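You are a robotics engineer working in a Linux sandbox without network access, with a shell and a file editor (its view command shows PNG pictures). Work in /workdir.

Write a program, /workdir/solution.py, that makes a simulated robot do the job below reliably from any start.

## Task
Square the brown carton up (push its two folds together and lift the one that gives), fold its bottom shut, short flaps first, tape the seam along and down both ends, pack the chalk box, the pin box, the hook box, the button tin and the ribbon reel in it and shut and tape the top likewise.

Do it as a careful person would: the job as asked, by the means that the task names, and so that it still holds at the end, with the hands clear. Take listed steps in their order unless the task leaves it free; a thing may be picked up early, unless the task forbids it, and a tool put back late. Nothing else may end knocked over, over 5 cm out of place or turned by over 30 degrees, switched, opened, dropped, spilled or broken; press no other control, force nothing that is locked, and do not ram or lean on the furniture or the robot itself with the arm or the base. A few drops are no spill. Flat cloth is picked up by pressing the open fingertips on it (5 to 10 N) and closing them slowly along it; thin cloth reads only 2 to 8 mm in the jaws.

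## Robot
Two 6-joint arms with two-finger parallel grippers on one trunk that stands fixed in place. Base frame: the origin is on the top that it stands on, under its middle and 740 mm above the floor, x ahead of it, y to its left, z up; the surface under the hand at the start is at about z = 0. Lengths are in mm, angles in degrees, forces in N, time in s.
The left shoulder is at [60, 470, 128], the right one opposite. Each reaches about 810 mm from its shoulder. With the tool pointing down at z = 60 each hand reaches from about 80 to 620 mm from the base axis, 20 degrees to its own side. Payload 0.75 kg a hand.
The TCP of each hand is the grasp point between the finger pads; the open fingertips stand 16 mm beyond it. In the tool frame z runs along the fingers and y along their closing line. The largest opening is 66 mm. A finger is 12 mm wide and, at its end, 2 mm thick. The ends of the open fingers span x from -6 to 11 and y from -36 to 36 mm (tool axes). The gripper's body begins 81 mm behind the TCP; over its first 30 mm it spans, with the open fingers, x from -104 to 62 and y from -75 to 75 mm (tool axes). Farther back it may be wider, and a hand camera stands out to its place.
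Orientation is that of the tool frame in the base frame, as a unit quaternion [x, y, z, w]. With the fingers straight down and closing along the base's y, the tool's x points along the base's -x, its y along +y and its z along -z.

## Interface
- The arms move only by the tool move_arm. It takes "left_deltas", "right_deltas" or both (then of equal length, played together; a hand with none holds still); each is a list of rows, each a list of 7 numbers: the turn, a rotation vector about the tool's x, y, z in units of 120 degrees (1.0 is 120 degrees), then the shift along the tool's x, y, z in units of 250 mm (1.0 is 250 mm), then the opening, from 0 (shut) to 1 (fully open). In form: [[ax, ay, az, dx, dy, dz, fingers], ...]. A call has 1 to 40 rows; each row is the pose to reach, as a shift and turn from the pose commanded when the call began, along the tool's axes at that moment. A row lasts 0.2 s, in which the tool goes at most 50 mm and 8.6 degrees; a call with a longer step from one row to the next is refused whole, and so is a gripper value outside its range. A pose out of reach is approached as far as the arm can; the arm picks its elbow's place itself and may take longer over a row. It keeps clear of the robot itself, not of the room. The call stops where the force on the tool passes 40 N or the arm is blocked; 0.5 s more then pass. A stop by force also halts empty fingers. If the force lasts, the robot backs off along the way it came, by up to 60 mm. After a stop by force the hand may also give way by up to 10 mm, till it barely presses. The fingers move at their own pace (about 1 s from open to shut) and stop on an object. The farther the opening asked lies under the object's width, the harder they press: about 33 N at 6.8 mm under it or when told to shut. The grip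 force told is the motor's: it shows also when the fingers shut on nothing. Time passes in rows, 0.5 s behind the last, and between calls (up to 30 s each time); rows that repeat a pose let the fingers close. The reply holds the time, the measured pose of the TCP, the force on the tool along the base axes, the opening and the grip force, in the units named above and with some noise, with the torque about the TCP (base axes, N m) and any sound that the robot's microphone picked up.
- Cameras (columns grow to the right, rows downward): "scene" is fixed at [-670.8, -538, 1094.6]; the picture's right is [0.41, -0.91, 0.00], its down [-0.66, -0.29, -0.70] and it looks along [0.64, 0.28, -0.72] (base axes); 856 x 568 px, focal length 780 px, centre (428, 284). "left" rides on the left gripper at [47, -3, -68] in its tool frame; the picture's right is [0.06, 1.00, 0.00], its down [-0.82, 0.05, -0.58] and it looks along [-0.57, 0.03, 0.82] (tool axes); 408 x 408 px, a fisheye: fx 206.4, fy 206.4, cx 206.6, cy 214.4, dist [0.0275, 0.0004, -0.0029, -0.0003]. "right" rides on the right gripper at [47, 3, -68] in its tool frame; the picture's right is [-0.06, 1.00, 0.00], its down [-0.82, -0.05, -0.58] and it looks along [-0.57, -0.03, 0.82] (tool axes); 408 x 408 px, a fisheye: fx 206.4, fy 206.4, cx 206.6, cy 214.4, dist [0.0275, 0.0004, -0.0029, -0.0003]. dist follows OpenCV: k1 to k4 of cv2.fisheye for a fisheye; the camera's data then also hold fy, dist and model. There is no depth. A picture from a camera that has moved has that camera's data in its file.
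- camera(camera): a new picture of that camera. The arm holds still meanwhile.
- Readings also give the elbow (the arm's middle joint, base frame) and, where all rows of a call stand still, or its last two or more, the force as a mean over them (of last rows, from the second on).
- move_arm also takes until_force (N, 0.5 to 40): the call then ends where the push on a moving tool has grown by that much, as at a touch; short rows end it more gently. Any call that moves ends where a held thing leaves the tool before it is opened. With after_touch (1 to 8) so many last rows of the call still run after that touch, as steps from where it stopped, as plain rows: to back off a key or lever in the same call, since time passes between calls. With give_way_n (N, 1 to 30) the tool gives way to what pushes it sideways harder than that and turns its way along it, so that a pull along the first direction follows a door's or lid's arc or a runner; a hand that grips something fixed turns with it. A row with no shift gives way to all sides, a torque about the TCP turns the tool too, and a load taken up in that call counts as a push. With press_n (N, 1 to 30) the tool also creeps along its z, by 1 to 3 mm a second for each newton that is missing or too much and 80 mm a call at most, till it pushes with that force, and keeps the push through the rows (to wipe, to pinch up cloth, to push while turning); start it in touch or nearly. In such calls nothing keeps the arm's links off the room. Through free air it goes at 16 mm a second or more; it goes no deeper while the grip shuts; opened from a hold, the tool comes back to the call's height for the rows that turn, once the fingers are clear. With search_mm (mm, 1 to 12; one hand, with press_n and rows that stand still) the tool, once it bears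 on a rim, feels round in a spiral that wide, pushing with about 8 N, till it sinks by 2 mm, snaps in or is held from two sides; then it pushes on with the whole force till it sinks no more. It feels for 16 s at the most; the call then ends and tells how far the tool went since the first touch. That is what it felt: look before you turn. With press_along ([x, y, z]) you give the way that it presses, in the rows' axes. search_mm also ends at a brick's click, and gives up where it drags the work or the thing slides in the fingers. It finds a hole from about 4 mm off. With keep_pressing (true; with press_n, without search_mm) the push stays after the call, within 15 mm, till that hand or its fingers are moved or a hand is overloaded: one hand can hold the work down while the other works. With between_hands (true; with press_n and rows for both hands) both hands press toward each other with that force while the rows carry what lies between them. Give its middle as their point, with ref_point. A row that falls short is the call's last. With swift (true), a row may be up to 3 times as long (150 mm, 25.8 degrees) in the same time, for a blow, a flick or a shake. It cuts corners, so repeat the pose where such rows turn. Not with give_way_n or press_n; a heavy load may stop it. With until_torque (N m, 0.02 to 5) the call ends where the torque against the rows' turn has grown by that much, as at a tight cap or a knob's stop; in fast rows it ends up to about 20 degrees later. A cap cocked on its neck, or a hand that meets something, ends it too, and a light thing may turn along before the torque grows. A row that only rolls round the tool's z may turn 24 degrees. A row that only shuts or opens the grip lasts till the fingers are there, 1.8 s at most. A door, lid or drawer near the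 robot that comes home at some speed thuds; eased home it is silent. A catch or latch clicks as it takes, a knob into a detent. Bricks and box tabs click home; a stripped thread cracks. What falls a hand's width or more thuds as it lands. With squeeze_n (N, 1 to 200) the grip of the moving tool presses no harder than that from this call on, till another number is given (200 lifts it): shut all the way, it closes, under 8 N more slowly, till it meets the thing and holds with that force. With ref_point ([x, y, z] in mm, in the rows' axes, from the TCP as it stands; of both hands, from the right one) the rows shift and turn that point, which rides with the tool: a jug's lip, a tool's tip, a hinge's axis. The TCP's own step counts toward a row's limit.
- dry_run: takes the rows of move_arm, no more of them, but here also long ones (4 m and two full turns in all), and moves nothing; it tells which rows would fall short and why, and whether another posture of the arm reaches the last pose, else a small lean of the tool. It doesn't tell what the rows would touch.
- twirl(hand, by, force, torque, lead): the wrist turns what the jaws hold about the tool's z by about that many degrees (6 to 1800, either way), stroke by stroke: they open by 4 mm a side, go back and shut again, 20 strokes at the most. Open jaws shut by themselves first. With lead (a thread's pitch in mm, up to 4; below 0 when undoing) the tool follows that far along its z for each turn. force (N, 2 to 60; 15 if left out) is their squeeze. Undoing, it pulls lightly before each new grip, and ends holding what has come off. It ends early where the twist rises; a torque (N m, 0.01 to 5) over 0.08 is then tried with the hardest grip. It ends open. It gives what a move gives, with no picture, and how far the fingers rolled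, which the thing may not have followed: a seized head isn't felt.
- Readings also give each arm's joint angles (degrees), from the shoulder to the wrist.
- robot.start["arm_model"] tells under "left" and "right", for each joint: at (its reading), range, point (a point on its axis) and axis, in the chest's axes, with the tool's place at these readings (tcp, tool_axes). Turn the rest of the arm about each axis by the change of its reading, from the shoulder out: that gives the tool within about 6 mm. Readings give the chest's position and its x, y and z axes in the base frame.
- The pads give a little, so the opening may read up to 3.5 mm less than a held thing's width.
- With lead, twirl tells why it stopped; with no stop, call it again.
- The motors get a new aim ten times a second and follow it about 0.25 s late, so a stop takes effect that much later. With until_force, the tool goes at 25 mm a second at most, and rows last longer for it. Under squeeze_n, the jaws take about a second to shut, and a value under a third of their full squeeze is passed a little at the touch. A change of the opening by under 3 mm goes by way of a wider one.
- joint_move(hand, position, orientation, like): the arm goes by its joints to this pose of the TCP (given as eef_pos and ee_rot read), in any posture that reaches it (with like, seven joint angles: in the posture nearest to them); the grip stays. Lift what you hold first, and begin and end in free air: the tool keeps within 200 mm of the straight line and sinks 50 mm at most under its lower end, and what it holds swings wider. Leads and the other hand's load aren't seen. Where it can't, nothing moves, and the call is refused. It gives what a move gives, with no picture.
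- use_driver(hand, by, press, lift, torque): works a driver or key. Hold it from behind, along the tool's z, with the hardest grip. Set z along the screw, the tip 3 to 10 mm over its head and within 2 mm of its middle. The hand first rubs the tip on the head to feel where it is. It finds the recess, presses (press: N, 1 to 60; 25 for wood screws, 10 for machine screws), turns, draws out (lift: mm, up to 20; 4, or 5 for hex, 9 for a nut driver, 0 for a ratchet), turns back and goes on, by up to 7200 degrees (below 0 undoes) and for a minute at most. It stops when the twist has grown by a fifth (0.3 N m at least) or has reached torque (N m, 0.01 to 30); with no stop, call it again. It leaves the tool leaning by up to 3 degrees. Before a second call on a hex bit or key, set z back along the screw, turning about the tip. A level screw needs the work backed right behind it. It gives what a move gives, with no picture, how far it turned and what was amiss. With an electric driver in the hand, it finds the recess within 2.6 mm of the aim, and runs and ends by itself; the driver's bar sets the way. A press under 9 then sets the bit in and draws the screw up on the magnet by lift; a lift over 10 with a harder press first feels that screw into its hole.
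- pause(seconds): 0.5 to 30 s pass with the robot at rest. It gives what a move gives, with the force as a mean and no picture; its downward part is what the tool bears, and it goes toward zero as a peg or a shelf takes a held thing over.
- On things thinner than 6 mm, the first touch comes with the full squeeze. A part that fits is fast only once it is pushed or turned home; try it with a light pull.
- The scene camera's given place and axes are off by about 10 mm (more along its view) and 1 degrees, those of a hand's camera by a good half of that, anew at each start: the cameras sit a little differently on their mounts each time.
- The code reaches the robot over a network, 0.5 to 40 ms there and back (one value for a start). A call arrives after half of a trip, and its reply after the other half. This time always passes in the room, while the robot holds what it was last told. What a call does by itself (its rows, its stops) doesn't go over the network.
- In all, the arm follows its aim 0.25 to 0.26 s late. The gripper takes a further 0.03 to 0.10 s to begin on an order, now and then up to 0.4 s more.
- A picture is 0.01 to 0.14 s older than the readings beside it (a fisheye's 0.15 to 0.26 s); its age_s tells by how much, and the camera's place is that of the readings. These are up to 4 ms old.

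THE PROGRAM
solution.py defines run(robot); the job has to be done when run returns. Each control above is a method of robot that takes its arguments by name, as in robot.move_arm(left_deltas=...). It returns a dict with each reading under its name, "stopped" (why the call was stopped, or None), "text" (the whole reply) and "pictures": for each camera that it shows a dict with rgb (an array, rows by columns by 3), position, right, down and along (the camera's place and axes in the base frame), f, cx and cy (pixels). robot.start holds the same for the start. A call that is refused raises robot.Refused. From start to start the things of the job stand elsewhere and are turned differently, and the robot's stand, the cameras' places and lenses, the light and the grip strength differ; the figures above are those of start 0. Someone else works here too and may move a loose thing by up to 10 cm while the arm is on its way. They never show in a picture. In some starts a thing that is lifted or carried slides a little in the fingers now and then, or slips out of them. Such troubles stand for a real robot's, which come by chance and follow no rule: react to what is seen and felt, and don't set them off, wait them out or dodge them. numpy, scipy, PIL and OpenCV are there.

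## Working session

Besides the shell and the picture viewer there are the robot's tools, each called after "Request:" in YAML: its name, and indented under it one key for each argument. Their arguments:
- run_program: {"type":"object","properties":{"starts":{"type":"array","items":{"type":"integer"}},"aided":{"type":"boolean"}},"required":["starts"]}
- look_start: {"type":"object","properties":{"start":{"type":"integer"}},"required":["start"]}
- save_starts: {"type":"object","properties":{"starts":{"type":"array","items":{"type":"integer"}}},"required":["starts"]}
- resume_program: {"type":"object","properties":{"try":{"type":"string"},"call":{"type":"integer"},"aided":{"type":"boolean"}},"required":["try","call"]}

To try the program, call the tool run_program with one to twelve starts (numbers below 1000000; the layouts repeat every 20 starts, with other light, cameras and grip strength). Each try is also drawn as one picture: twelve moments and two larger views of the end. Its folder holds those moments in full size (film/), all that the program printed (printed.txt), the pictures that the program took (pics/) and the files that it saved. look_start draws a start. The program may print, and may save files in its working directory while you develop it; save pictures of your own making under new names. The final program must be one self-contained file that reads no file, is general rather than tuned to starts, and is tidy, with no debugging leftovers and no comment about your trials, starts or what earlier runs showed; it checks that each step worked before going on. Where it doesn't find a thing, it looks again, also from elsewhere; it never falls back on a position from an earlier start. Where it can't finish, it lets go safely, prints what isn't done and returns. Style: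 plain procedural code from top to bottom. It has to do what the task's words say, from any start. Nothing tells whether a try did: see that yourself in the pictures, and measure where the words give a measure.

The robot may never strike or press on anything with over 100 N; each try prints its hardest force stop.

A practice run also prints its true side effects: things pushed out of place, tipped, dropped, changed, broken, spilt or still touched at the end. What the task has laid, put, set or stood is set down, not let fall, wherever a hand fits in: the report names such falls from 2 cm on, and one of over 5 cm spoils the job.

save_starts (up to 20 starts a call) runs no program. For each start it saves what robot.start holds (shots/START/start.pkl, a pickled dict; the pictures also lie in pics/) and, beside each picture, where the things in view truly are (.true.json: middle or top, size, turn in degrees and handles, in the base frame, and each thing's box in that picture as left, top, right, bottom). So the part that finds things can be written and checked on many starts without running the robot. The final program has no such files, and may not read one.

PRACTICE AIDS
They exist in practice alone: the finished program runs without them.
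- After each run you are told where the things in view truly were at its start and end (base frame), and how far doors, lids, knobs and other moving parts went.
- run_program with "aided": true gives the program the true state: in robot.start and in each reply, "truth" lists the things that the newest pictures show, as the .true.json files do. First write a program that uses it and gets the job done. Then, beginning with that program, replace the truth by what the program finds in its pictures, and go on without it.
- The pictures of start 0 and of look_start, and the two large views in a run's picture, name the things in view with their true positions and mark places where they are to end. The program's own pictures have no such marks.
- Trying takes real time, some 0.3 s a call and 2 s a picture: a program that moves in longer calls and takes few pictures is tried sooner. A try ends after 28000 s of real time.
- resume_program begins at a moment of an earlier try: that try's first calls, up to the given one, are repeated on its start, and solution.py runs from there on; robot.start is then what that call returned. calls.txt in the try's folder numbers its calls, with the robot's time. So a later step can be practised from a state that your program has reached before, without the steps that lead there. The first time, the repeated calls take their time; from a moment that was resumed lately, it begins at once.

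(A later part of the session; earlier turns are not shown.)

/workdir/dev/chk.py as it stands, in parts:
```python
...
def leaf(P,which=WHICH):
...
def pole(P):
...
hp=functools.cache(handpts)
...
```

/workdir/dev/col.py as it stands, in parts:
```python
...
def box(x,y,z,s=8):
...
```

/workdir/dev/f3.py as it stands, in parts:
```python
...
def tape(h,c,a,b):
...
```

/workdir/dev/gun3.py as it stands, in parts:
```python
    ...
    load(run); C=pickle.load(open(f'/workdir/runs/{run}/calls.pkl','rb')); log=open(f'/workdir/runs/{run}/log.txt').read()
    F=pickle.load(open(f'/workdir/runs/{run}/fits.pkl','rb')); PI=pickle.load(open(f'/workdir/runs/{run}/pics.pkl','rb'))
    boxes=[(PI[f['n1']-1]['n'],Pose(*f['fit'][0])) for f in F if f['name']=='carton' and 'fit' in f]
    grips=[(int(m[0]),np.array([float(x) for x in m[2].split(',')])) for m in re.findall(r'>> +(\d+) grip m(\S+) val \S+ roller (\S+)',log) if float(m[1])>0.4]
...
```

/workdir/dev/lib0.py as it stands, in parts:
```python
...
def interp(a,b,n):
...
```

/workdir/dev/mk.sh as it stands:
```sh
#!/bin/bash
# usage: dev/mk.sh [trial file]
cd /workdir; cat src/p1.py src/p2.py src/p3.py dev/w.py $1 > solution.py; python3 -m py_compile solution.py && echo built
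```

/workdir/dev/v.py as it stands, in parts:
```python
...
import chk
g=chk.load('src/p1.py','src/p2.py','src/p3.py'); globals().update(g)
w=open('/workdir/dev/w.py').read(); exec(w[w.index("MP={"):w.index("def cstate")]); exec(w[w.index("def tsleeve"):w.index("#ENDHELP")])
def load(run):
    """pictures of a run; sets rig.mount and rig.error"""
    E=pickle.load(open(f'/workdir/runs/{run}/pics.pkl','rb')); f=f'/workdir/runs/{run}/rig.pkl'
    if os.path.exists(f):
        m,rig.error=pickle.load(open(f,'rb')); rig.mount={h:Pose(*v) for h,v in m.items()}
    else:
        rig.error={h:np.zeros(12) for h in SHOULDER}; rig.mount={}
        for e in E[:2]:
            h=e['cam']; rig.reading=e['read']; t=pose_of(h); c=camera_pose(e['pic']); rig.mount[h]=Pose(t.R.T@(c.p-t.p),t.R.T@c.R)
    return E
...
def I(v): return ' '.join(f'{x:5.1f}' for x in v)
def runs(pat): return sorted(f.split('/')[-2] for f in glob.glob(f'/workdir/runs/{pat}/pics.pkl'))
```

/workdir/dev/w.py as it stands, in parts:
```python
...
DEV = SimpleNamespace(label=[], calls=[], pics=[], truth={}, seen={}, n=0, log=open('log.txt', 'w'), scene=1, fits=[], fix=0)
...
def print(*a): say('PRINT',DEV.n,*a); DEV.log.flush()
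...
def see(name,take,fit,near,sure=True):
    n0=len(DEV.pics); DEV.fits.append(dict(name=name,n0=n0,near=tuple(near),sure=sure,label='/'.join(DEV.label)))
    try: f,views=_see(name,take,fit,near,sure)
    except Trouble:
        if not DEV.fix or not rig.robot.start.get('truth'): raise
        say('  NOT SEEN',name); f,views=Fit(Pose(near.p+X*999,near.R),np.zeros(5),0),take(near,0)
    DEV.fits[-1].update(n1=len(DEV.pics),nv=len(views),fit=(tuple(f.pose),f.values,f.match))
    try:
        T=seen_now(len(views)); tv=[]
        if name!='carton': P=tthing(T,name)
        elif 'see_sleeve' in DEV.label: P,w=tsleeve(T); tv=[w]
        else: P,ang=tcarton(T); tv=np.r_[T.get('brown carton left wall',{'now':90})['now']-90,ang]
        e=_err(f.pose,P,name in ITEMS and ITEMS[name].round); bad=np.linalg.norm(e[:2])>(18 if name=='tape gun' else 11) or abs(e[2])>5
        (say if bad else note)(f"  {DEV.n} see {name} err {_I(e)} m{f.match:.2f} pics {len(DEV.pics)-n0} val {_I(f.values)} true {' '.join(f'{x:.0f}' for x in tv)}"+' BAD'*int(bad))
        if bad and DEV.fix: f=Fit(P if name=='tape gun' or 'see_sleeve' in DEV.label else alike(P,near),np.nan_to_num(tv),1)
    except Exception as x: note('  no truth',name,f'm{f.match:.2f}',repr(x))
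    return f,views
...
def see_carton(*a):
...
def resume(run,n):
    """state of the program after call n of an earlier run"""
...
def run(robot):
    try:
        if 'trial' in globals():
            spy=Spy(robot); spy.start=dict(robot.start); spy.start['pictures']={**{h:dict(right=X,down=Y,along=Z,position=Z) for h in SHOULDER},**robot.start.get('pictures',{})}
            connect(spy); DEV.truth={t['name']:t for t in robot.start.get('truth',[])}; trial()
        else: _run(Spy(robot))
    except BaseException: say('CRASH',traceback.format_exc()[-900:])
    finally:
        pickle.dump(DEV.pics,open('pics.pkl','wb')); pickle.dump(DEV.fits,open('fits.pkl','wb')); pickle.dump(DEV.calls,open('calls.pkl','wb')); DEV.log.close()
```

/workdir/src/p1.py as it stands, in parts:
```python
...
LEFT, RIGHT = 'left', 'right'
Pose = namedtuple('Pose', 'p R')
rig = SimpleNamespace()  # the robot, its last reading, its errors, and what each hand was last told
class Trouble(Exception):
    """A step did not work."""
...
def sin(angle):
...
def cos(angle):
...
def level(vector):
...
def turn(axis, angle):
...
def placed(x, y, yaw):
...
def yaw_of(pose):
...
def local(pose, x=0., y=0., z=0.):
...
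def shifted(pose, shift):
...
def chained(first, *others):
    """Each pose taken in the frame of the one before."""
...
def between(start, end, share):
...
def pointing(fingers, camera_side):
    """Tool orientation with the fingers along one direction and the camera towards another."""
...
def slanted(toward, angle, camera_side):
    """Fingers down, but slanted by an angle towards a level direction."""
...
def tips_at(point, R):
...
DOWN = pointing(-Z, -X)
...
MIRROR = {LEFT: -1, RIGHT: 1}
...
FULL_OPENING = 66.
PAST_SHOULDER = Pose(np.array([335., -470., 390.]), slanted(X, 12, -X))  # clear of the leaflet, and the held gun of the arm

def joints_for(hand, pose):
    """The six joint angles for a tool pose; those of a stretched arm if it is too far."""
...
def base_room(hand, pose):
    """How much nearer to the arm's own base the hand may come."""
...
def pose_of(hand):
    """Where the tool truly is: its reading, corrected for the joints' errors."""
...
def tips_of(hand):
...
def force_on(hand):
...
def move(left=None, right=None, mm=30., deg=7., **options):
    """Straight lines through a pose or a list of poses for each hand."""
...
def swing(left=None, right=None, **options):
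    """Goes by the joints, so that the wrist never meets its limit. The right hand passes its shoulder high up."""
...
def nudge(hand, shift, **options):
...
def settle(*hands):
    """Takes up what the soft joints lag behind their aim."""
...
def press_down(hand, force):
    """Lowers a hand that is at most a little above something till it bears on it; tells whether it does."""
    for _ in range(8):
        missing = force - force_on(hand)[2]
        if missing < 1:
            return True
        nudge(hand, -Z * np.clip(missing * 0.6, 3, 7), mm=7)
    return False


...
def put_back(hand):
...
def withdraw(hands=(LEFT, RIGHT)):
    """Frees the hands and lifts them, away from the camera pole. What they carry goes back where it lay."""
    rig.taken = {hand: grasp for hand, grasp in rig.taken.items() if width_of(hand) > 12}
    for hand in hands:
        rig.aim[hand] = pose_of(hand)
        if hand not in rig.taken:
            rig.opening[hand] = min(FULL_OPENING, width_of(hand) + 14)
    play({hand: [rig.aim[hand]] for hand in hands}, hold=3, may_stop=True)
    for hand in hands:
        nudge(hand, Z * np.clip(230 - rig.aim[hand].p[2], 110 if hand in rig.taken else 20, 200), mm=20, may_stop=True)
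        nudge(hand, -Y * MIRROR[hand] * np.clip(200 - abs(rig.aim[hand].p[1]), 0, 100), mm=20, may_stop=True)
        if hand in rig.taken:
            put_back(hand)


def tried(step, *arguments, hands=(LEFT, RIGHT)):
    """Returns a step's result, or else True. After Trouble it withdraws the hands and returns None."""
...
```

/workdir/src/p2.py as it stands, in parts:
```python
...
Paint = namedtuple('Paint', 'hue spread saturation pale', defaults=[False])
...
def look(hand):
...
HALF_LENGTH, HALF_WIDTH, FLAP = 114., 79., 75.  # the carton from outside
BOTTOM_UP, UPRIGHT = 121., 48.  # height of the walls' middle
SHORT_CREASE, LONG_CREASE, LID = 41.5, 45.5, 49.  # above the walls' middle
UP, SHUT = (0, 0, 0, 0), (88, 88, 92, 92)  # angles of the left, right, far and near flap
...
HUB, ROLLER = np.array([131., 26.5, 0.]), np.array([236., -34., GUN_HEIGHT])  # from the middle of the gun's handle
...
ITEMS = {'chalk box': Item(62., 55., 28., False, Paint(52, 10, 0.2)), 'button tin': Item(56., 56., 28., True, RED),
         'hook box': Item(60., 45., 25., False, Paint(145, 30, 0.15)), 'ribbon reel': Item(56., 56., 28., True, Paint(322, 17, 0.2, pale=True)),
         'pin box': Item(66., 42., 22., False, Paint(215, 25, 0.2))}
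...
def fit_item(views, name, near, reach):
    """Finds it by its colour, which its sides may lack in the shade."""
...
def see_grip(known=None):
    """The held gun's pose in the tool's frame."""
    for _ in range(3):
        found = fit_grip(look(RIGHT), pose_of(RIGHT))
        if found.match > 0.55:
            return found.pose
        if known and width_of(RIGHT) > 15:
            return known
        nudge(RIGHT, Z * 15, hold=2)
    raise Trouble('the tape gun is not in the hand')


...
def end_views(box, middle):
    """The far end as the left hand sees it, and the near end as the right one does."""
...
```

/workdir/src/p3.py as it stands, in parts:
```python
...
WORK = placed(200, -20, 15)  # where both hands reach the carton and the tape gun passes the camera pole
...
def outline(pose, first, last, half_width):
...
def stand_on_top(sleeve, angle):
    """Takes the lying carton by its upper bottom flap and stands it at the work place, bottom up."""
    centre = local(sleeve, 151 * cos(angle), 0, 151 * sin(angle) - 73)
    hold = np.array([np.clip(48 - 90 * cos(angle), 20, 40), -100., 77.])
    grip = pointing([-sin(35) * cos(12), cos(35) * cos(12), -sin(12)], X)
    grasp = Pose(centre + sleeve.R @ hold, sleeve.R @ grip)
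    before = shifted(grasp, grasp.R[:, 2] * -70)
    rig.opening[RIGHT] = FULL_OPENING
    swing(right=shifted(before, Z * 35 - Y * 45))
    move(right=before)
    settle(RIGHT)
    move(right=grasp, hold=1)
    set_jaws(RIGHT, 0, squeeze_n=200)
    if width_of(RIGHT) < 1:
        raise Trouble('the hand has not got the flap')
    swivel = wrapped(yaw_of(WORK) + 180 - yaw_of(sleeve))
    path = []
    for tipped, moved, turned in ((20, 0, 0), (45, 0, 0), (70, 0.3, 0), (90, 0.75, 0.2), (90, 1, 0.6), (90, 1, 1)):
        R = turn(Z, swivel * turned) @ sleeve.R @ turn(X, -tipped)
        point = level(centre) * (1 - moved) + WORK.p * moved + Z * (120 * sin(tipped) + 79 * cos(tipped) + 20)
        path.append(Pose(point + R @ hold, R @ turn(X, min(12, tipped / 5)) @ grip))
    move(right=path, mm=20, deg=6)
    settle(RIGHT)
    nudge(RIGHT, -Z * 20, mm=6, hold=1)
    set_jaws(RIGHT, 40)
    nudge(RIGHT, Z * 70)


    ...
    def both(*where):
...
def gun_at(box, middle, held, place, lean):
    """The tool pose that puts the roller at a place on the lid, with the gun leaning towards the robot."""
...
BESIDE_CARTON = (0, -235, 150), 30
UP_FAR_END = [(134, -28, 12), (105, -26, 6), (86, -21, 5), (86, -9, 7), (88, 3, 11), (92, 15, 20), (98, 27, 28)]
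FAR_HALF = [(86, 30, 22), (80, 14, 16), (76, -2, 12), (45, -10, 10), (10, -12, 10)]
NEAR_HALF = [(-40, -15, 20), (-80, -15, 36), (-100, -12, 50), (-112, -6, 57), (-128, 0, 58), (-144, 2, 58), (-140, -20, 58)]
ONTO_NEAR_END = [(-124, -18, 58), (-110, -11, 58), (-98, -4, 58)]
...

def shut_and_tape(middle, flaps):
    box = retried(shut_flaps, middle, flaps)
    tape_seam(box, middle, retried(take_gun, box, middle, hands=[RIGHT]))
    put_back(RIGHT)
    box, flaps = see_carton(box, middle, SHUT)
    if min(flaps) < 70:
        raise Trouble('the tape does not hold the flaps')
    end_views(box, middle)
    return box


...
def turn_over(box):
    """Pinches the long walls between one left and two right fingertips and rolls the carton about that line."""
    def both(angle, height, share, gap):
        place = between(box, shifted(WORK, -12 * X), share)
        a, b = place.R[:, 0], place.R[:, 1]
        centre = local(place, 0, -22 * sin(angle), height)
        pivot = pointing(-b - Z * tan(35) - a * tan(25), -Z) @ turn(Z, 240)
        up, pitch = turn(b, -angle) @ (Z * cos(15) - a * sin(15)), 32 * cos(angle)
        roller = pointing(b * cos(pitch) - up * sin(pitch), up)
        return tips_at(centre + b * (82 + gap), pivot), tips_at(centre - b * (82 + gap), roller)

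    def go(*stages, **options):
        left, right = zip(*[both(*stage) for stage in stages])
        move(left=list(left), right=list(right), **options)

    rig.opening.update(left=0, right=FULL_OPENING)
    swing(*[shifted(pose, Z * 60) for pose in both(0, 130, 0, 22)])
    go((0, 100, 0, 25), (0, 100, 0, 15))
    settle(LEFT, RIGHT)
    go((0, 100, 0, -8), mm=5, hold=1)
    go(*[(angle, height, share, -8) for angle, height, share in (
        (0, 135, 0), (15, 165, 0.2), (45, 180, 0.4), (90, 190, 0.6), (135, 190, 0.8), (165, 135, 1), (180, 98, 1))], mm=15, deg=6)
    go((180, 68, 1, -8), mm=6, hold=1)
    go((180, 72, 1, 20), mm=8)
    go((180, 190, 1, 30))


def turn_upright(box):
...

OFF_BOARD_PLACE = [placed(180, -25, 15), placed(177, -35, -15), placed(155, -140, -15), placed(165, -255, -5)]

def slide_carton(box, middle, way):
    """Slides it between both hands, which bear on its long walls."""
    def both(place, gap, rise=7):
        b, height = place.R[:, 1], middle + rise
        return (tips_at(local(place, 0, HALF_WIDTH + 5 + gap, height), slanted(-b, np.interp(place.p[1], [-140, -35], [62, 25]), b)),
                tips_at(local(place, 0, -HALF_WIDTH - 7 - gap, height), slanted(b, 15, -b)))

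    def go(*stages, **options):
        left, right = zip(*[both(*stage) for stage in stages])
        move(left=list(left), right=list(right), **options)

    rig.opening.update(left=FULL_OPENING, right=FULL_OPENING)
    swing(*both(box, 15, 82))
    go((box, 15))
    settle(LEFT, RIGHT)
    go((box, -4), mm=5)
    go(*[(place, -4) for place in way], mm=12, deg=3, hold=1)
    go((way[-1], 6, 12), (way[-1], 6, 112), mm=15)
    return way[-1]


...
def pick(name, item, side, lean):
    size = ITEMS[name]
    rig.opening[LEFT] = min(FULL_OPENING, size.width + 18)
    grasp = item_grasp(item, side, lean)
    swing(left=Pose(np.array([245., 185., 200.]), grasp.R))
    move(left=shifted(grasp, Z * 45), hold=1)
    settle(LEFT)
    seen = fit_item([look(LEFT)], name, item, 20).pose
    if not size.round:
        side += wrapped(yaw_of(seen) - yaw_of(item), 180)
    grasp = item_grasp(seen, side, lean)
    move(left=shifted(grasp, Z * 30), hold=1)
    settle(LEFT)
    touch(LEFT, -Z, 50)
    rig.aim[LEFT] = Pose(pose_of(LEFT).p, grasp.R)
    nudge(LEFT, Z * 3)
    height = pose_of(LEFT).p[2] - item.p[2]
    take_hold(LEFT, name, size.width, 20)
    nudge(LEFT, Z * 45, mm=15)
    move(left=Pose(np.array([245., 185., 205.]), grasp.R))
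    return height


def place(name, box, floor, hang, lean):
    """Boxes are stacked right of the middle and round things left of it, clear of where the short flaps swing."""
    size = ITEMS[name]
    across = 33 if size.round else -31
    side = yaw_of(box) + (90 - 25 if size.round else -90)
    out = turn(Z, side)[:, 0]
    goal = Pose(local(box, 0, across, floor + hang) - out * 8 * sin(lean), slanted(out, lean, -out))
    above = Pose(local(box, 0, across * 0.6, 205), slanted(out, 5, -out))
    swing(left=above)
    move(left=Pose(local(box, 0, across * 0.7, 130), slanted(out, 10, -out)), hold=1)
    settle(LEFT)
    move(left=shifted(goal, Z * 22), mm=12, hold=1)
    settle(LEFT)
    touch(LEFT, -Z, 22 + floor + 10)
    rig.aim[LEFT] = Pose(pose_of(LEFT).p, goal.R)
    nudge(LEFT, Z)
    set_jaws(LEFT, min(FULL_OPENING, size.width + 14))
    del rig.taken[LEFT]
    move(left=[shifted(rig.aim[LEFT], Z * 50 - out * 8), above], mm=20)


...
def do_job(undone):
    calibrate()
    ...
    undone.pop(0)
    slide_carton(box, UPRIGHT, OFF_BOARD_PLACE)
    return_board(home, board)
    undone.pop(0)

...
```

```bash
cd /workdir && export OMP_NUM_THREADS=1
python3 - <<'E'
import re
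def sub(f,old,new):
    s=open(f).read(); assert s.count(old)==1,(f,old,s.count(old)); open(f,'w').write(s.replace(old,new))
p1,p2,p3='src/p1.py','src/p2.py','src/p3.py'
sub(p1,'''    """Lowers a hand that is at most a little above something till it bears on it; tells whether it does."""
    for _ in range(8):
        missing = force - force_on(hand)[2]
        if missing < 1:
            return True
        nudge(hand, -Z * np.clip(missing * 0.6, 3, 7), mm=7)
    return False
''','''    """Lowers a hand that is at most a little above something till it bears on it, without shoving it aside."""
    start = tips_of(hand)
    for _ in range(9):
        missing, drift = force - force_on(hand)[2], level(tips_of(hand) - start)
        if missing < 1 and np.linalg.norm(drift) < 2.5:
            return
        nudge(hand, -drift - Z * np.clip(missing * 0.6, 3, 7) * (missing > 0), mm=7)
''')
sub(p1,'''        nudge(hand, Z * np.clip(230 - rig.aim[hand].p[2], 110 if hand in rig.taken else 20, 200), mm=20, may_stop=True)
        nudge(hand, -Y * MIRROR[hand] * np.clip(200 - abs(rig.aim[hand].p[1]), 0, 100), mm=20, may_stop=True)
''','''        nudge(hand, Z * np.clip(250 - rig.aim[hand].p[2], 110 if hand in rig.taken else 20, 200), mm=20, may_stop=True)
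        if hand == LEFT:
            swing(left=PARKED, may_stop=True)
        else:
            nudge(RIGHT, -Y * np.clip(200 + rig.aim[RIGHT].p[1], 0, 100), mm=20, may_stop=True)
''')
sub(p1,'''PAST_SHOULDER = Pose(''','''PARKED = Pose(np.array([260., 220., 300.]), DOWN)  # for the left hand
PAST_SHOULDER = Pose(''')
sub(p2,"Paint(322, 17, 0.2, pale=True)","Paint(310, 29, 0.17, pale=True)")
sub(p2,"        if found.match > 0.55:\n            return found.pose\n        if known","        if found.match > 0.42:\n            return found.pose\n        if known")
# stand_on_top
sub(p3,'''    before = shifted(grasp, grasp.R[:, 2] * -70)
    rig.opening[RIGHT] = FULL_OPENING
    swing(right=shifted(before, Z * 35 - Y * 45))
''','''    before = shifted(grasp, grasp.R[:, 2] * -58)
    rig.opening[RIGHT] = FULL_OPENING
    swing(right=Pose(before.p + Z * 35 - Y * 45, pointing(grasp.R[:, 2] - Z * 0.3, grasp.R[:, 0])))
''')
# tape
s=open(p3).read()
i=s.index("NEAR_HALF = "); j=s.index("def shut_and_tape")
s=s[:i]+'''NEAR_HALF = [(-20, -12, 8), (-50, -12, 8), (-80, -12, 8)]
ROUND_NEAR_EDGE = [(-112, 24, 18), (-128, 30, 58), (-142, 8, 58), (-140, -8, 58)]
ONTO_NEAR_END = [(-124, -10, 58), (-110, -4, 58), (-98, 3, 58)]
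GUN_SWAY = 5.  # how far left of its reckoned place the weight of the gun bends the roller


def steady_from_side(box, middle):
    """The left hand leaves the seam to the gun, and presses on the left flap instead."""
    a, b = box.R[:, 0], box.R[:, 1]
    back = b * cos(30) + a * sin(30)
    hold = tips_at(local(box, -20, 58, middle + LID + 3), slanted(-back, 48, back))
    lifted = shifted(rig.aim[LEFT], Z * (pose_of(LEFT).p[2] + 35 - rig.aim[LEFT].p[2]))
    rig.opening[LEFT] = 30
    move(left=[lifted, shifted(lifted, b * 90), shifted(hold, Z * 40), shifted(hold, Z * 12)])
    settle(LEFT)
    press_down(LEFT, 18)


def tape_seam(box, middle, held):
    """Up the far end, along the seam and down the near end, where setting the gun upright cuts the tape."""
    a, b = box.R[:, 0], box.R[:, 1]
    trim = -Y * GUN_SWAY

    def at(along, height, lean):
        return gun_at(box, middle, held, trim + [along, 0, height], lean)

    def roller():
        return (local(chained(pose_of(RIGHT), held), *ROLLER) - local(box, 0, -GUN_SWAY, middle + LID)) @ box.R

    def roll(*steps):
        """Each step is repeated till the roller is on the seam."""
        for step in steps:
            for _ in range(4):
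                move(right=at(*step), mm=6, deg=2.5, hold=1)
                trim[1] = np.clip(trim[1] - 0.7 * roller()[1], -40, 25)
                if abs(roller()[1]) < 6:
                    break

    def roll_till(reached, first, change):
        for step in first + np.outer(range(8), change):
            roll(step)
            if reached():
                return step
        raise Trouble('the tape gun does not do its work')

    press_down(LEFT, 16)
    move(right=[at(150, 40, 28), at(156, -5, 22), at(148, -28, 16)], hold=2)
    held = see_grip(held)
    trim[2] = np.clip(-48 - roller()[2], -10, 15)
    roll(*UP_FAR_END)
    roll_till(lambda: roller()[0] < 108 and roller()[2] > 5, (96, 37, 28), (0, 5, 0))
    trim[2] = 0
    roll(*FAR_HALF)
    steady_from_side(box, middle)
    roll(*NEAR_HALF)
    held = see_grip(held)
    roll_till(lambda: roller()[0] < -92, (-88, -12, 8), (-9, 0, 0))
    move(right=at(*ROUND_NEAR_EDGE[0]), mm=6, deg=2.5)
    held = see_grip(held)
    roll(*ROUND_NEAR_EDGE[1:])
    held = see_grip(held)
    trim += [0, -10, np.clip(-16 - roller()[2], -15, 15) * 0.8]
    roll(*ONTO_NEAR_END)
    low = roll_till(lambda: roller()[2] < -46, (-88, 4, 58), (0, -8, 0))
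    roll(low + (0, 3, -6))
    roll_till(lambda: rig.heard[-1:] == ['snap'], low + (0, 3, -11), (0, 0, -4))
    nudge(RIGHT, -a * 55 - b * 15, mm=10)
    nudge(RIGHT, Z * 90 - b * 70, mm=15)
    lifted = shifted(rig.aim[LEFT], Z * 50)
    move(left=[lifted, shifted(lifted, Z * 50 + X * 80 + Y * 40)])
    swing(right=gun_at(box, middle, held, *BESIDE_CARTON))


'''+s[j:]
open(p3,'w').write(s)
# turn over
sub(p3,'''        place = between(box, shifted(WORK, -12 * X), share)
        a, b = place.R[:, 0], place.R[:, 1]
        centre = local(place, 0, -22 * sin(angle), height)
''','''        place = between(box, shifted(WORK, -4 * X), share)
        a, b = place.R[:, 0], place.R[:, 1]
        centre = local(place, z=height) - (a * 8 + b * 22) * max(0, sin(angle))
''')
sub(p3,'''    swing(*[shifted(pose, Z * 60) for pose in both(0, 130, 0, 22)])
    go((0, 100, 0, 25), (0, 100, 0, 15))
    settle(LEFT, RIGHT)
    go((0, 100, 0, -8), mm=5, hold=1)
    go(*[(angle, height, share, -8) for angle, height, share in (
        (0, 135, 0), (15, 165, 0.2), (45, 180, 0.4), (90, 190, 0.6), (135, 190, 0.8), (165, 135, 1), (180, 98, 1))], mm=15, deg=6)
    go((180, 68, 1, -8), mm=6, hold=1)
    go((180, 72, 1, 20), mm=8)
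    go((180, 190, 1, 30))
''','''    swing(*[shifted(pose, Z * 60) for pose in both(-12, 130, 0, 22)])
    go((-12, 102, 0, 25), (-12, 102, 0, 15))
    settle(LEFT, RIGHT)
    go((-12, 102, 0, -8), mm=5, hold=1)
    go(*[(angle, height, share, -8) for angle, height, share in (
        (-12, 137, 0), (10, 165, 0.2), (45, 180, 0.4), (90, 190, 0.6), (135, 190, 0.8), (165, 170, 1), (188, 145, 1))], mm=15, deg=6)
    go((188, 105, 1, -8), (188, 68, 1, -7), mm=6, hold=1)
    go((188, 72, 1, 20), mm=8)
    go((180, 190, 1, 30))
''')
sub(p3,'''    """Pinches the long walls between one left and two right fingertips and rolls the carton about that line."""''',
 '''    """Pinches the long walls between one left and two right fingertips and rolls the carton about that line.

    It lags behind the right hand, which therefore rolls by more than half a turn."""''')
# pick / place
sub(p3,'''    seen = fit_item([look(LEFT)], name, item, 20).pose
''','''    close_up = fit_item([look(LEFT)], name, item, 20)
    seen = close_up.pose if close_up.match > 0.55 else item
''')
sub(p3,'''    height = pose_of(LEFT).p[2] - item.p[2]
''','''    height = pose_of(LEFT).p[2] - item.p[2]
    if height > 36:
        raise Trouble(f'a finger has landed on the {name}')
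''')
sub(p3,"across = 33 if size.round else -31","across = 33 if size.round else -35")
E
cat > /tmp/t2.py <<'E'
import sys; sys.path.insert(0,'/workdir/dev')
from v import *
import chk
def check(way):
    P=[Pose(*between(p,q,s)) for p,q in zip(way,way[1:]) for s in np.linspace(0,1,8)]
    for p in P[::2]+[P[-1]]:
        O=outline(p,-114,114,79); O3=np.vstack([O+Z*z for z in (2,45,95)])
        b=p.R[:,1]; r=tips_at(local(p,0,-76,55),slanted(b,15,-b)); l=tips_at(local(p,0,74,55),slanted(-b,np.interp(p.p[1],[-140,-35],[62,25]),b))
        print(I([*p.p[:2],yaw_of(p)]),'leaf %.0f foot %.0f base %.0f rTCP %.0f'%(chk.leaf(O3),np.hypot(*O[:,:2].T).min()-48,np.hypot(O[:,0]-60,O[:,1]+470).min()-100,np.hypot(r.p[0]-60,r.p[1]+470)),'baseroom %.0f'%base_room(RIGHT,r),'Lq',I(joints_for(LEFT,l)[:3]),'pole %.0f'%chk.pole(l.p+chk.hp(66)@l.R.T))
check([WORK]+OFF_BOARD_PLACE); print()
check([WORK,placed(183,-22,15),placed(178,-32,-20),placed(140,-130,-20),placed(140,-190,-12),placed(155,-255,-5)])
E
python3 /tmp/t2.py; grep -h -E '^[0-9]+ slide_carton' runs/067_start107/log.txt runs/067_start110/log.txt | cut -c1-150
```

```text
200.0 -20.0  15.0 leaf 6 foot 26 base 248 rTCP 406 baseroom 213 Lq  73.6   7.0 117.1 pole 91
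194.3 -21.4  15.0 leaf 6 foot 20 base 246 rTCP 402 baseroom 209 Lq  74.6   6.9 117.1 pole 85
188.6 -22.9  15.0 leaf 7 foot 15 base 244 rTCP 399 baseroom 206 Lq  75.6   6.9 117.2 pole 80
182.9 -24.3  15.0 leaf 7 foot 9 base 242 rTCP 395 baseroom 203 Lq  76.5   6.9 117.2 pole 75
180.0 -25.0  15.0 leaf 6 foot 6 base 241 rTCP 394 baseroom 202 Lq  77.0   6.9 117.1 pole 73
179.1 -27.9   6.4 leaf 8 foot 13 base 251 rTCP 384 baseroom 200 Lq  73.2   7.6 116.2 pole 85
178.3 -30.7  -2.1 leaf -1 foot 17 base 265 rTCP 377 baseroom 190 Lq  69.7   9.1 114.0 pole 95
177.4 -33.6 -10.7 leaf 10 foot 19 base 272 rTCP 372 baseroom 186 Lq  66.5  11.4 110.8 pole 106
177.0 -35.0 -15.0 leaf 13 foot 18 base 272 rTCP 370 baseroom 185 Lq  65.2  12.8 108.7 pole 112
170.7 -65.0 -15.0 leaf 13 foot 20 base 241 rTCP 340 baseroom 154 Lq  64.6  14.6 110.6 pole 102
164.4 -95.0 -15.0 leaf 11 foot 21 base 210 rTCP 309 baseroom 124 Lq  64.5  17.8 111.7 pole 95
158.1 -125.0 -15.0 leaf 8 foot 23 base 180 rTCP 279 baseroom 93 Lq  64.9  22.5 111.5 pole 87
155.0 -140.0 -15.0 leaf 7 foot 26 base 164 rTCP 263 baseroom 78 Lq  65.3  25.5 110.8 pole 83
157.9 -172.9 -12.1 leaf 3 foot 47 base 132 rTCP 233 baseroom 46 Lq  68.2  28.6 104.9 pole 75
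160.7 -205.7  -9.3 leaf 5 foot 77 base 98 rTCP 205 baseroom 18 Lq  70.9  32.1  98.3 pole 72
163.6 -238.6  -6.4 leaf 7 foot 111 base 63 rTCP 179 baseroom -4 Lq  73.4  36.0  90.7 pole 77
165.0 -255.0  -5.0 leaf 9 foot 128 base 45 rTCP 167 baseroom -14 Lq  74.5  38.1  86.6 pole 80

200.0 -20.0  15.0 leaf 6 foot 26 base 248 rTCP 406 baseroom 213 Lq  73.6   7.0 117.1 pole 91
195.1 -20.6  15.0 leaf 6 foot 21 base 247 rTCP 403 baseroom 210 Lq  74.4   6.8 117.3 pole 86
190.3 -21.1  15.0 leaf 9 foot 17 base 245 rTCP 401 baseroom 209 Lq  75.2   6.7 117.4 pole 82
185.4 -21.7  15.0 leaf 9 foot 12 base 244 rTCP 399 baseroom 207 Lq  76.0   6.6 117.6 pole 78
183.0 -22.0  15.0 leaf 9 foot 9 base 244 rTCP 397 baseroom 206 Lq  76.4   6.6 117.6 pole 76
181.6 -24.9   5.0 leaf 7 foot 17 base 257 rTCP 387 baseroom 202 Lq  72.0   7.4 116.5 pole 90
180.1 -27.7  -5.0 leaf 2 foot 20 base 272 rTCP 380 baseroom 193 Lq  68.0   9.4 113.7 pole 102
178.7 -30.6 -15.0 leaf 12 foot 19 base 276 rTCP 375 baseroom 190 Lq  64.7  12.2 109.5 pole 115
178.0 -32.0 -20.0 leaf 16 foot 16 base 273 rTCP 374 baseroom 187 Lq  63.3  14.0 106.9 pole 121
167.1 -60.0 -20.0 leaf 16 foot 16 base 243 rTCP 344 baseroom 157 Lq  63.5  15.7 108.0 pole 107
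156.3 -88.0 -20.0 leaf 17 foot 15 base 213 rTCP 314 baseroom 127 Lq  63.7  18.3 109.3 pole 95
145.4 -116.0 -20.0 leaf 18 foot 15 base 183 rTCP 285 baseroom 98 Lq  64.3  22.1 109.7 pole 86
140.0 -130.0 -20.0 leaf 18 foot 14 base 168 rTCP 270 baseroom 83 Lq  64.8  24.6 109.4 pole 80
140.0 -147.1 -17.7 leaf 15 foot 19 base 153 rTCP 253 baseroom 66 Lq  66.3  26.6 108.7 pole 75
140.0 -164.3 -15.4 leaf 17 foot 29 base 137 rTCP 236 baseroom 51 Lq  68.4  27.8 106.4 pole 69
140.0 -181.4 -13.1 leaf 20 foot 44 base 120 rTCP 219 baseroom 33 Lq  70.4  29.2 103.8 pole 61
140.0 -190.0 -12.0 leaf 21 foot 52 base 112 rTCP 211 baseroom 25 Lq  71.4  29.9 102.4 pole 58
144.3 -208.6 -10.0 leaf 20 foot 72 base 93 rTCP 196 baseroom 8 Lq  72.7  31.9  98.5 pole 60
148.6 -227.1  -8.0 leaf 19 foot 93 base 74 rTCP 181 baseroom -6 Lq  73.9  34.1  94.3 pole 64
152.9 -245.7  -6.0 leaf 18 foot 114 base 54 rTCP 167 baseroom -16 Lq  75.1  36.5  89.8 pole 69
155.0 -255.0  -5.0 leaf 18 foot 125 base 44 rTCP 161 baseroom -20 Lq  75.7  37.7  87.4 pole 72
650 slide_carton t1248 l 176,82,140 e -142,-76,-88 F 1,-4,1 w66 | r 228,-127,140 e 165,78,-88 F -2,-2,-1 w66 | c 201,-17,47 yaw 14 v 0,0,100 bT=90 fT=
651 slide_carton t1250 l 175,82,71 e -1,-2,-73 F 1,0,1 w66 | r 230,-125,68 e 4,-5,-77 F 0,0,1 w66 | c 201,-17,47 yaw 14 v 0,0,100 bT=90 fT=90 lT=92 lW
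652 slide_carton t1250 l 175,84,67 e 0,2,-4 F 0,-2,1 w66 | r 226,-122,68 e -5,3,0 F -1,-1,1 w66 | c 201,-17,47 yaw 14 v 0,0,100 bT=90 fT=90 lT=92 lW=9
653 slide_carton t1252 l 180,71,65 e 4,-13,-4 F -1,3,0 w66 | r 223,-105,68 e -4,15,-3 F -1,-4,0 w66 | c 202,-17,47 yaw 14 v 0,0,100 bT=90 fT=90 lT=92 
654 slide_carton t1260 l 172,-157,56 e -9,-223,-13 F -2,6,2 w66 | r 157,-338,70 e -66,-236,0 F 2,2,0 w66 | c 180,-247,47 yaw -5 v 0,0,100 bT=90 fT=90 
655 slide_carton t1263 l 176,-150,141 e 2,11,79 F 0,0,-2 w66 | r 153,-352,170 e -4,-11,99 F 1,0,-2 w66 | c 180,-247,47 yaw -5 v 0,0,100 bT=90 fT=90 lT
685 slide_carton t1266 l 175,83,136 e -140,-78,-92 F 1,-4,-1 w66 | r 231,-127,136 e 165,83,-92 F -2,-2,-1 w65 | c 196,-20,47 yaw 14 v 0,0,100 bT=90 fT
686 slide_carton t1267 l 173,83,72 e 0,1,-72 F -1,0,1 w66 | r 234,-124,67 e 5,-3,-79 F 0,0,1 w65 | c 196,-20,47 yaw 14 v 0,0,100 bT=90 fT=90 lT=92 lW=
687 slide_carton t1268 l 174,83,67 e 1,0,-5 F 0,0,1 w66 | r 230,-122,66 e -3,2,-1 F 2,2,1 w65 | c 196,-20,47 yaw 14 v 0,0,100 bT=90 fT=90 lT=92 lW=92 
688 slide_carton t1269 l 179,66,65 e 5,-16,-5 F 0,3,0 w66 | r 223,-107,66 e -6,14,-4 F -2,-2,-1 w65 | c 196,-20,47 yaw 14 v 0,0,100 bT=90 fT=90 lT=92 
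689 slide_carton t1277 l 177,-159,55 e -2,-223,-14 F -1,12,4 w66 | r 159,-340,68 e -65,-237,-2 F 2,-3,2 w65 | c 179,-253,47 yaw -6 v 0,0,100 bT=90 fT=
690 slide_carton t1280 l 176,-151,139 e 3,10,77 F 1,-1,-2 w66 | r 155,-352,169 e -2,-11,98 F -1,0,-2 w65 | c 179,-254,47 yaw -6 v 0,0,100 bT=90 fT=90 
```

```bash
cd /workdir && export OMP_NUM_THREADS=1; python3 - <<'E'
def sub(f,old,new):
    s=open(f).read(); assert s.count(old)==1,(f,old,s.count(old)); open(f,'w').write(s.replace(old,new))
p3='src/p3.py'
sub(p3,"OFF_BOARD_PLACE = [placed(180, -25, 15), placed(177, -35, -15), placed(155, -140, -15), placed(165, -255, -5)]",
 "OFF_BOARD_PLACE = [placed(184, -22, 15), placed(178, -32, -20), placed(141, -130, -20), placed(141, -190, -12), placed(160, -250, -5)]")
sub(p3,'''        b, height = place.R[:, 1], middle + rise
        return (tips_at(local(place, 0, HALF_WIDTH + 5 + gap, height), slanted(-b, np.interp(place.p[1], [-140, -35], [62, 25]), b)),
                tips_at(local(place, 0, -HALF_WIDTH - 7 - gap, height), slanted(b, 15, -b)))
''','''        b, height, y = place.R[:, 1], middle + rise, place.p[1]
        return (tips_at(local(place, 0, HALF_WIDTH + 5 + gap, height), slanted(-b, np.interp(y, [-140, -35], [62, 25]), b)),
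                tips_at(local(place, 0, -HALF_WIDTH - 7 - gap, height), slanted(b, np.interp(y, [-250, -190], [9, 15]), -b)))
''')
sub(p3,'''    go((box, -4), mm=5)
    go(*[(place, -4) for place in way], mm=12, deg=3, hold=1)
    go((way[-1], 6, 12), (way[-1], 6, 112), mm=15)
    return way[-1]
''','''    go((box, -9), mm=5)
    go(*[(place, -9) for place in way], mm=12, deg=3, hold=1)
    go((way[-1], 4, 12), (way[-1], 4, 112), mm=15)
    return way[-1]


def slide_off_board_place(box):
    for _ in range(3):
        tried(slide_carton, box, UPRIGHT, [place for place in OFF_BOARD_PLACE if place.p[1] < box.p[1] + 25])
        swing(left=PARKED)
        box, _ = see_carton(OFF_BOARD_PLACE[-1], UPRIGHT, SHUT, [RIGHT])
        if box.p[1] < OFF_BOARD_PLACE[-1].p[1] + 25:
            return
    raise Trouble('the carton does not slide out of the way')
''')
sub(p3,"    slide_carton(box, UPRIGHT, OFF_BOARD_PLACE)\n","    slide_off_board_place(box)\n")
# wrapper: compact pictures
w='dev/w.py'
sub(w,"pickle.dump(DEV.pics,open('pics.pkl','wb'));","pickle.dump([dict(e,pic=dict(e['pic'],rgb=cv2.imencode('.webp',np.ascontiguousarray(e['pic']['rgb']),[cv2.IMWRITE_WEBP_QUALITY,101])[1])) for e in DEV.pics[40*('trial' not in globals()):]],open('pics.pkl','wb'));")
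sub(w,"DEV.fits.append(dict(name=name,n0=n0,","DEV.fits.append(dict(name=name,call=DEV.n,n0=n0,")
sub('dev/v.py',"    E=pickle.load(open(f'/workdir/runs/{run}/pics.pkl','rb')); f=f'/workdir/runs/{run}/rig.pkl'\n",
"""    f=f'/workdir/runs/{run}/pics.pkl'; E=pickle.load(open(f,'rb')) if os.path.exists(f) else []; f=f'/workdir/runs/{run}/rig.pkl'
    for e in E:
        if e['pic']['rgb'].ndim<3: e['pic']['rgb']=cv2.imdecode(e['pic']['rgb'],1)
""")
sub('dev/v.py',"glob.glob(f'/workdir/runs/{pat}/pics.pkl')","glob.glob(f'/workdir/runs/{pat}/calls.pkl')")
sub('dev/gun3.py',"; PI=pickle.load(open(f'/workdir/runs/{run}/pics.pkl','rb'))","")
sub('dev/gun3.py',"PI[f['n1']-1]['n']","f['call']")
E
python3 - <<'E'
import cv2,numpy as np,pickle,time
E=pickle.load(open('/workdir/runs/066_start102/pics.pkl','rb')); t=time.time()
for e in E[50:53]:
    b=cv2.imencode('.webp',e['pic']['rgb'],[cv2.IMWRITE_WEBP_QUALITY,101])[1]; print(e['cam'],b.shape,(cv2.imdecode(b,1)==e['pic']['rgb']).all(),time.time()-t)
E
sed -i 's/^    g\[.sample.\]=/    g["sample"]=/' dev/c1.py; python3 dev/c1.py 7 53 2>&1 | grep -E 'tape|turn|slide_c|stand|see_carton|Trouble|Error|Stop|Setb|^[0-9]'; cat dev/t.py | head -20
```

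```text
right (129954,) True 0.09087395668029785
right (127564,) True 0.17711734771728516
right (131180,) True 0.264251708984375
stand_on_top q6 9 r#98[-70, -159, 167]
see_carton 
tape_seam pole 31 l#199[99, 49, 198]; hh 13 l#199[115, -9, 198]
turn_over wall 9 l#249[169, 101, 199]; leaf 14 r#245[219, -130, 190]; q7 3 r#247[216, -106, 76]
see_carton^ wall 12 l#250[167, 96, 209]
tape_seam^ pole 9 l#473[123, -38, 90]; hh 13 l#488[115, -9, 125]
slide_carton^ hh 18 l#534[188, 50, 70]
556 1133.6 4
def trial():
    resume('062_start38',246)
    gun=Pose(*[f['fit'][0] for f in pickle.load(open('/workdir/runs/062_start38/fits.pkl','rb')) if f['name']=='tape gun'][0])
    box=placed(207,-30,15); middle=BOTTOM_UP
    a,b=box.R[:,0],box.R[:,1]
    grip=see_grip()
    def at(along,height,lean,side=-6):
        roller = Pose(local(box, along, side, middle + LID + height), turn(b, -lean) @ np.column_stack([-Z, a, -b]))
        return chained(roller, inverse(Pose(local(grip, *ROLLER), grip.R)))
    def step(*s): move(right=[at(*x) for x in s],mm=6,deg=2.5,hold=1)
    step(*NEAR_HALF); step((-124, -18, 58), (-110, -11, 58), (-98, -4, 58), (-88, 0, 58)); step((-88,-16,58)); step((-88,-28,58))
    for lean in (54,50,46): step((-88,-25,lean))
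    nudge(RIGHT, -a * 55 - b * 15, mm=10)
    nudge(RIGHT, Z * 90 - b * 70, mm=15)
    lifted = shifted(rig.aim[LEFT], Z * 50)
    move(left=[lifted, shifted(lifted, Z * 50 + X * 80 + Y * 40)])
    nudge(RIGHT, X * 100 - Y * 130 + Z * 20); scene()
    put_gun(gun)
    box=see_carton(WORK, middle, (88, 88, 92, 92))[0]
    home=placed(265,57,178); board=placed(133,267,174)
```

```bash
cd /workdir && export OMP_NUM_THREADS=1; sed -i 's/go((188, 105, 1, -8), (188, 68, 1, -7), mm=6, hold=1)/go((188, 105, 1, -8), (182, 68, 1, -7), mm=6, hold=1)/; s/go((188, 72, 1, 20), mm=8)/go((182, 72, 1, 20), mm=8)/' src/p3.py
cat > dev/t.py <<'E'
def trial():
    run,n='067_start110',267
    resume(run,n)
    F=[f for f in pickle.load(open(f'/workdir/runs/{run}/fits.pkl','rb')) if 'fit' in f]
    k=[i for i,f in enumerate(F) if f['name']=='tape gun'][0]
    box=Pose(*F[k-1]['fit'][0]); middle=BOTTOM_UP
    DEV.fits.append(dict(F[k-1],call=n))
    tape_seam(box,middle,see_grip())
    put_back(RIGHT)
    box, flaps = see_carton(box, middle, SHUT)
    end_views(box, middle)
    turn_upright(box)
    slide_off_board_place(see_carton(WORK,UPRIGHT,UP)[0]) if 0 else 0
E
dev/mk.sh dev/t.py; sed -n '265,269p' runs/067_start110/calls.txt
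```

```text
built
265 473.0 s move_arm
266 473.7 s move_arm
267 473.7 s camera
268 478.6 s move_arm
269 478.6 s camera
```

Request:
resume_program:
  try: "067_start110"
  call: 267
  aided: true

```text
start 110: the program ran to its end; ended at 483 s after 6 calls; force stops 3, the hardest at 62 N; side effects: pk goods was pushed out of place; carton back bottom is still touched; picture: runs/068_start110/film.png
truly, at the start (base frame, mm): brown carton middle [204.0, -327.0, 2.0], turned -112.0 degrees; chalk box middle [300.0, -51.0, 26.0], turned 168.0 degrees; brown carton inside top [167.0, -312.0, 79.0], turned -112.0 degrees; pin box middle [137.0, 73.0, 23.0], turned 175.0 degrees; hook box middle [235.0, 58.0, 25.0], turned 171.0 degrees; button tin middle [116.0, -23.0, 26.0], turned 171.0 degrees; ribbon reel middle [206.0, -39.0, 26.0], turned 161.0 degrees; trimmings board middle [216.0, 10.0, 6.0], turned 171.0 degrees; carton leaflet middle [475.0, -375.0, 133.0], turned -85.0 degrees; brown carton back top flap middle [225.0, -497.0, 11.0], turned to 0.0 degrees (shut 90.0, open 0.0); brown carton front top flap middle [281.0, -358.0, 2.0], turned to 0.0 degrees (shut 90.0, open 0.0); brown carton left top flap middle [291.0, -324.0, 8.0], turned to 0.0 degrees (shut 90.0, open 0.0); brown carton back wall middle [147.0, -466.0, 11.0], turned to 178.0 degrees (shut 90.0, open 0.0); brown carton left wall middle [217.0, -294.0, 8.0], turned to 2.0 degrees (shut 90.0, open 0.0); brown carton right wall middle [134.0, -499.0, 4.0], turned to 2.0 degrees (shut 90.0, open 0.0); brown carton back bottom flap middle [70.0, -435.0, 11.0], turned to 0.0 degrees (shut 90.0, open 0.0)
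truly, at the end (base frame, mm): brown carton middle [173.0, 123.0, 148.0], turned -168.0 degrees; chalk box middle [199.0, 193.0, 26.0], turned 161.0 degrees; brown carton inside top [189.0, 42.0, 172.0], turned -168.0 degrees; pin box middle [50.0, 335.0, 23.0], turned 169.0 degrees; hook box middle [147.0, 308.0, 25.0], turned 164.0 degrees; button tin middle [19.0, 242.0, 26.0], turned 165.0 degrees; ribbon reel middle [107.0, 216.0, 26.0], turned 155.0 degrees; brown carton back bottom flap middle [177.0, -58.0, 195.0], turned to -24.6 degrees (shut 90.0, open 0.0); brown carton right bottom flap middle [93.0, 13.0, 198.0], turned to 48.9 degrees (shut 90.0, open 0.0); brown carton back wall middle [170.0, -28.0, 119.0], turned to 102.7 degrees (shut 90.0, open 0.0); brown carton right wall middle [62.0, 26.0, 134.0], turned to 77.3 degrees (shut 90.0, open 0.0); brown carton left bottom flap middle [264.0, 56.0, 207.0], turned to 31.7 degrees (shut 90.0, open 0.0); brown carton front bottom flap middle [173.0, 122.0, 230.0], turned to -21.8 degrees (shut 90.0, open 0.0); brown carton back top flap middle [167.0, -11.0, 37.0], turned to 1.7 degrees (shut 90.0, open 0.0); brown carton left wall middle [281.0, 70.0, 134.0], turned to 77.3 degrees (shut 90.0, open 0.0); brown carton right top flap middle [58.0, 41.0, 55.0], turned to -0.6 degrees (shut 90.0, open 0.0)
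truly, parts that move: brown carton back top flap turns from 90 (shut) to 0 (open) degrees: 0 at the start, -5 to 8.3 on the way, 1.7 at the end; brown carton front top flap turns from 90 (shut) to 0 (open) degrees: 0 at the start, 0 to 8.1 on the way, 0.8 at the end; brown carton left top flap turns from 90 (shut) to 0 (open) degrees: 0 at the start, 0 to 2.8 on the way, 1.3 at the end; brown carton back wall turns from 90 (shut) to 0 (open) degrees: 178 at the start, 45 to 178 on the way, 102.7 at the end; brown carton left wall turns from 90 (shut) to 0 (open) degrees: 2 at the start, 2 to 135 on the way, 77.3 at the end; brown carton right wall turns from 90 (shut) to 0 (open) degrees: 2 at the start, 2 to 135 on the way, 77.3 at the end; brown carton back bottom flap turns from 90 (shut) to 0 (open) degrees: 0 at the start, -55.7 to 0 on the way, -24.6 at the end; brown carton left bottom flap turns from 90 (shut) to 0 (open) degrees: 0 at the start, 0 to 68.3 on the way, 31.7 at the end
```

```bash
cd /workdir; cut -c1-220 runs/068_start110/log.txt | head -30; ls runs/068_start110; grep -n "188, 105" src/p3.py
```

```text
268 see_grip cam right in 189,42,172 yaw -168.0 bB=-25 fB=-22 lB=32 lW=77 rB=49
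>> no grip truth KeyError('red tape gun')
269 see_grip t480 r 134,-245,546 e -81,20,58 F -1,0,-4 w0 | in 189,42,172 yaw -168.0 bB=-25 fB=-22 lB=32 lW=77 rB=49  
270 see_grip cam right in 189,42,172 yaw -168.0 bB=-25 fB=-22 lB=32 lW=77 rB=49
>> no grip truth KeyError('red tape gun')
271 see_grip t482 r 132,-246,560 e -83,20,58 F 0,0,-4 w0 | in 189,42,172 yaw -168.0 bB=-25 fB=-22 lB=32 lW=77 rB=49  
272 see_grip cam right in 189,42,172 yaw -168.0 bB=-25 fB=-22 lB=32 lW=77 rB=49
>> no grip truth KeyError('red tape gun')
273 see_grip t483 r 130,-247,575 e -84,19,58 F -1,-1,-4 w0 | in 189,42,172 yaw -168.0 bB=-25 fB=-22 lB=32 lW=77 rB=49  
>> CRASH Traceback (most recent call last):
  File "solution.py", line 1890, in run
    connect(spy); DEV.truth={t['name']:t for t in robot.start.get('truth',[])}; trial()
                                                                                ~~~~~^^
  File "solution.py", line 1902, in trial
    tape_seam(box,middle,see_grip())
                         ~~~~~~~~^^
  File "solution.py", line 1875, in w
    try: r=fn(*a,**k)
           ~~^^^^^^^^
  File "solution.py", line 893, in see_grip
    raise Trouble('the tape gun is not in the hand')
<run_path>.Trouble: the tape gun is not in the hand

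calls.pkl
calls.txt
film
film.png
fits.pkl
log.txt
pics
pics.pkl
printed.txt
rig.pkl
solution.py
629:    go((188, 105, 1, -8), (182, 68, 1, -7), mm=6, hold=1)
```

```bash
cd /workdir; dev/mk.sh; cp -r src dev/src_v7
```

```text
built
```

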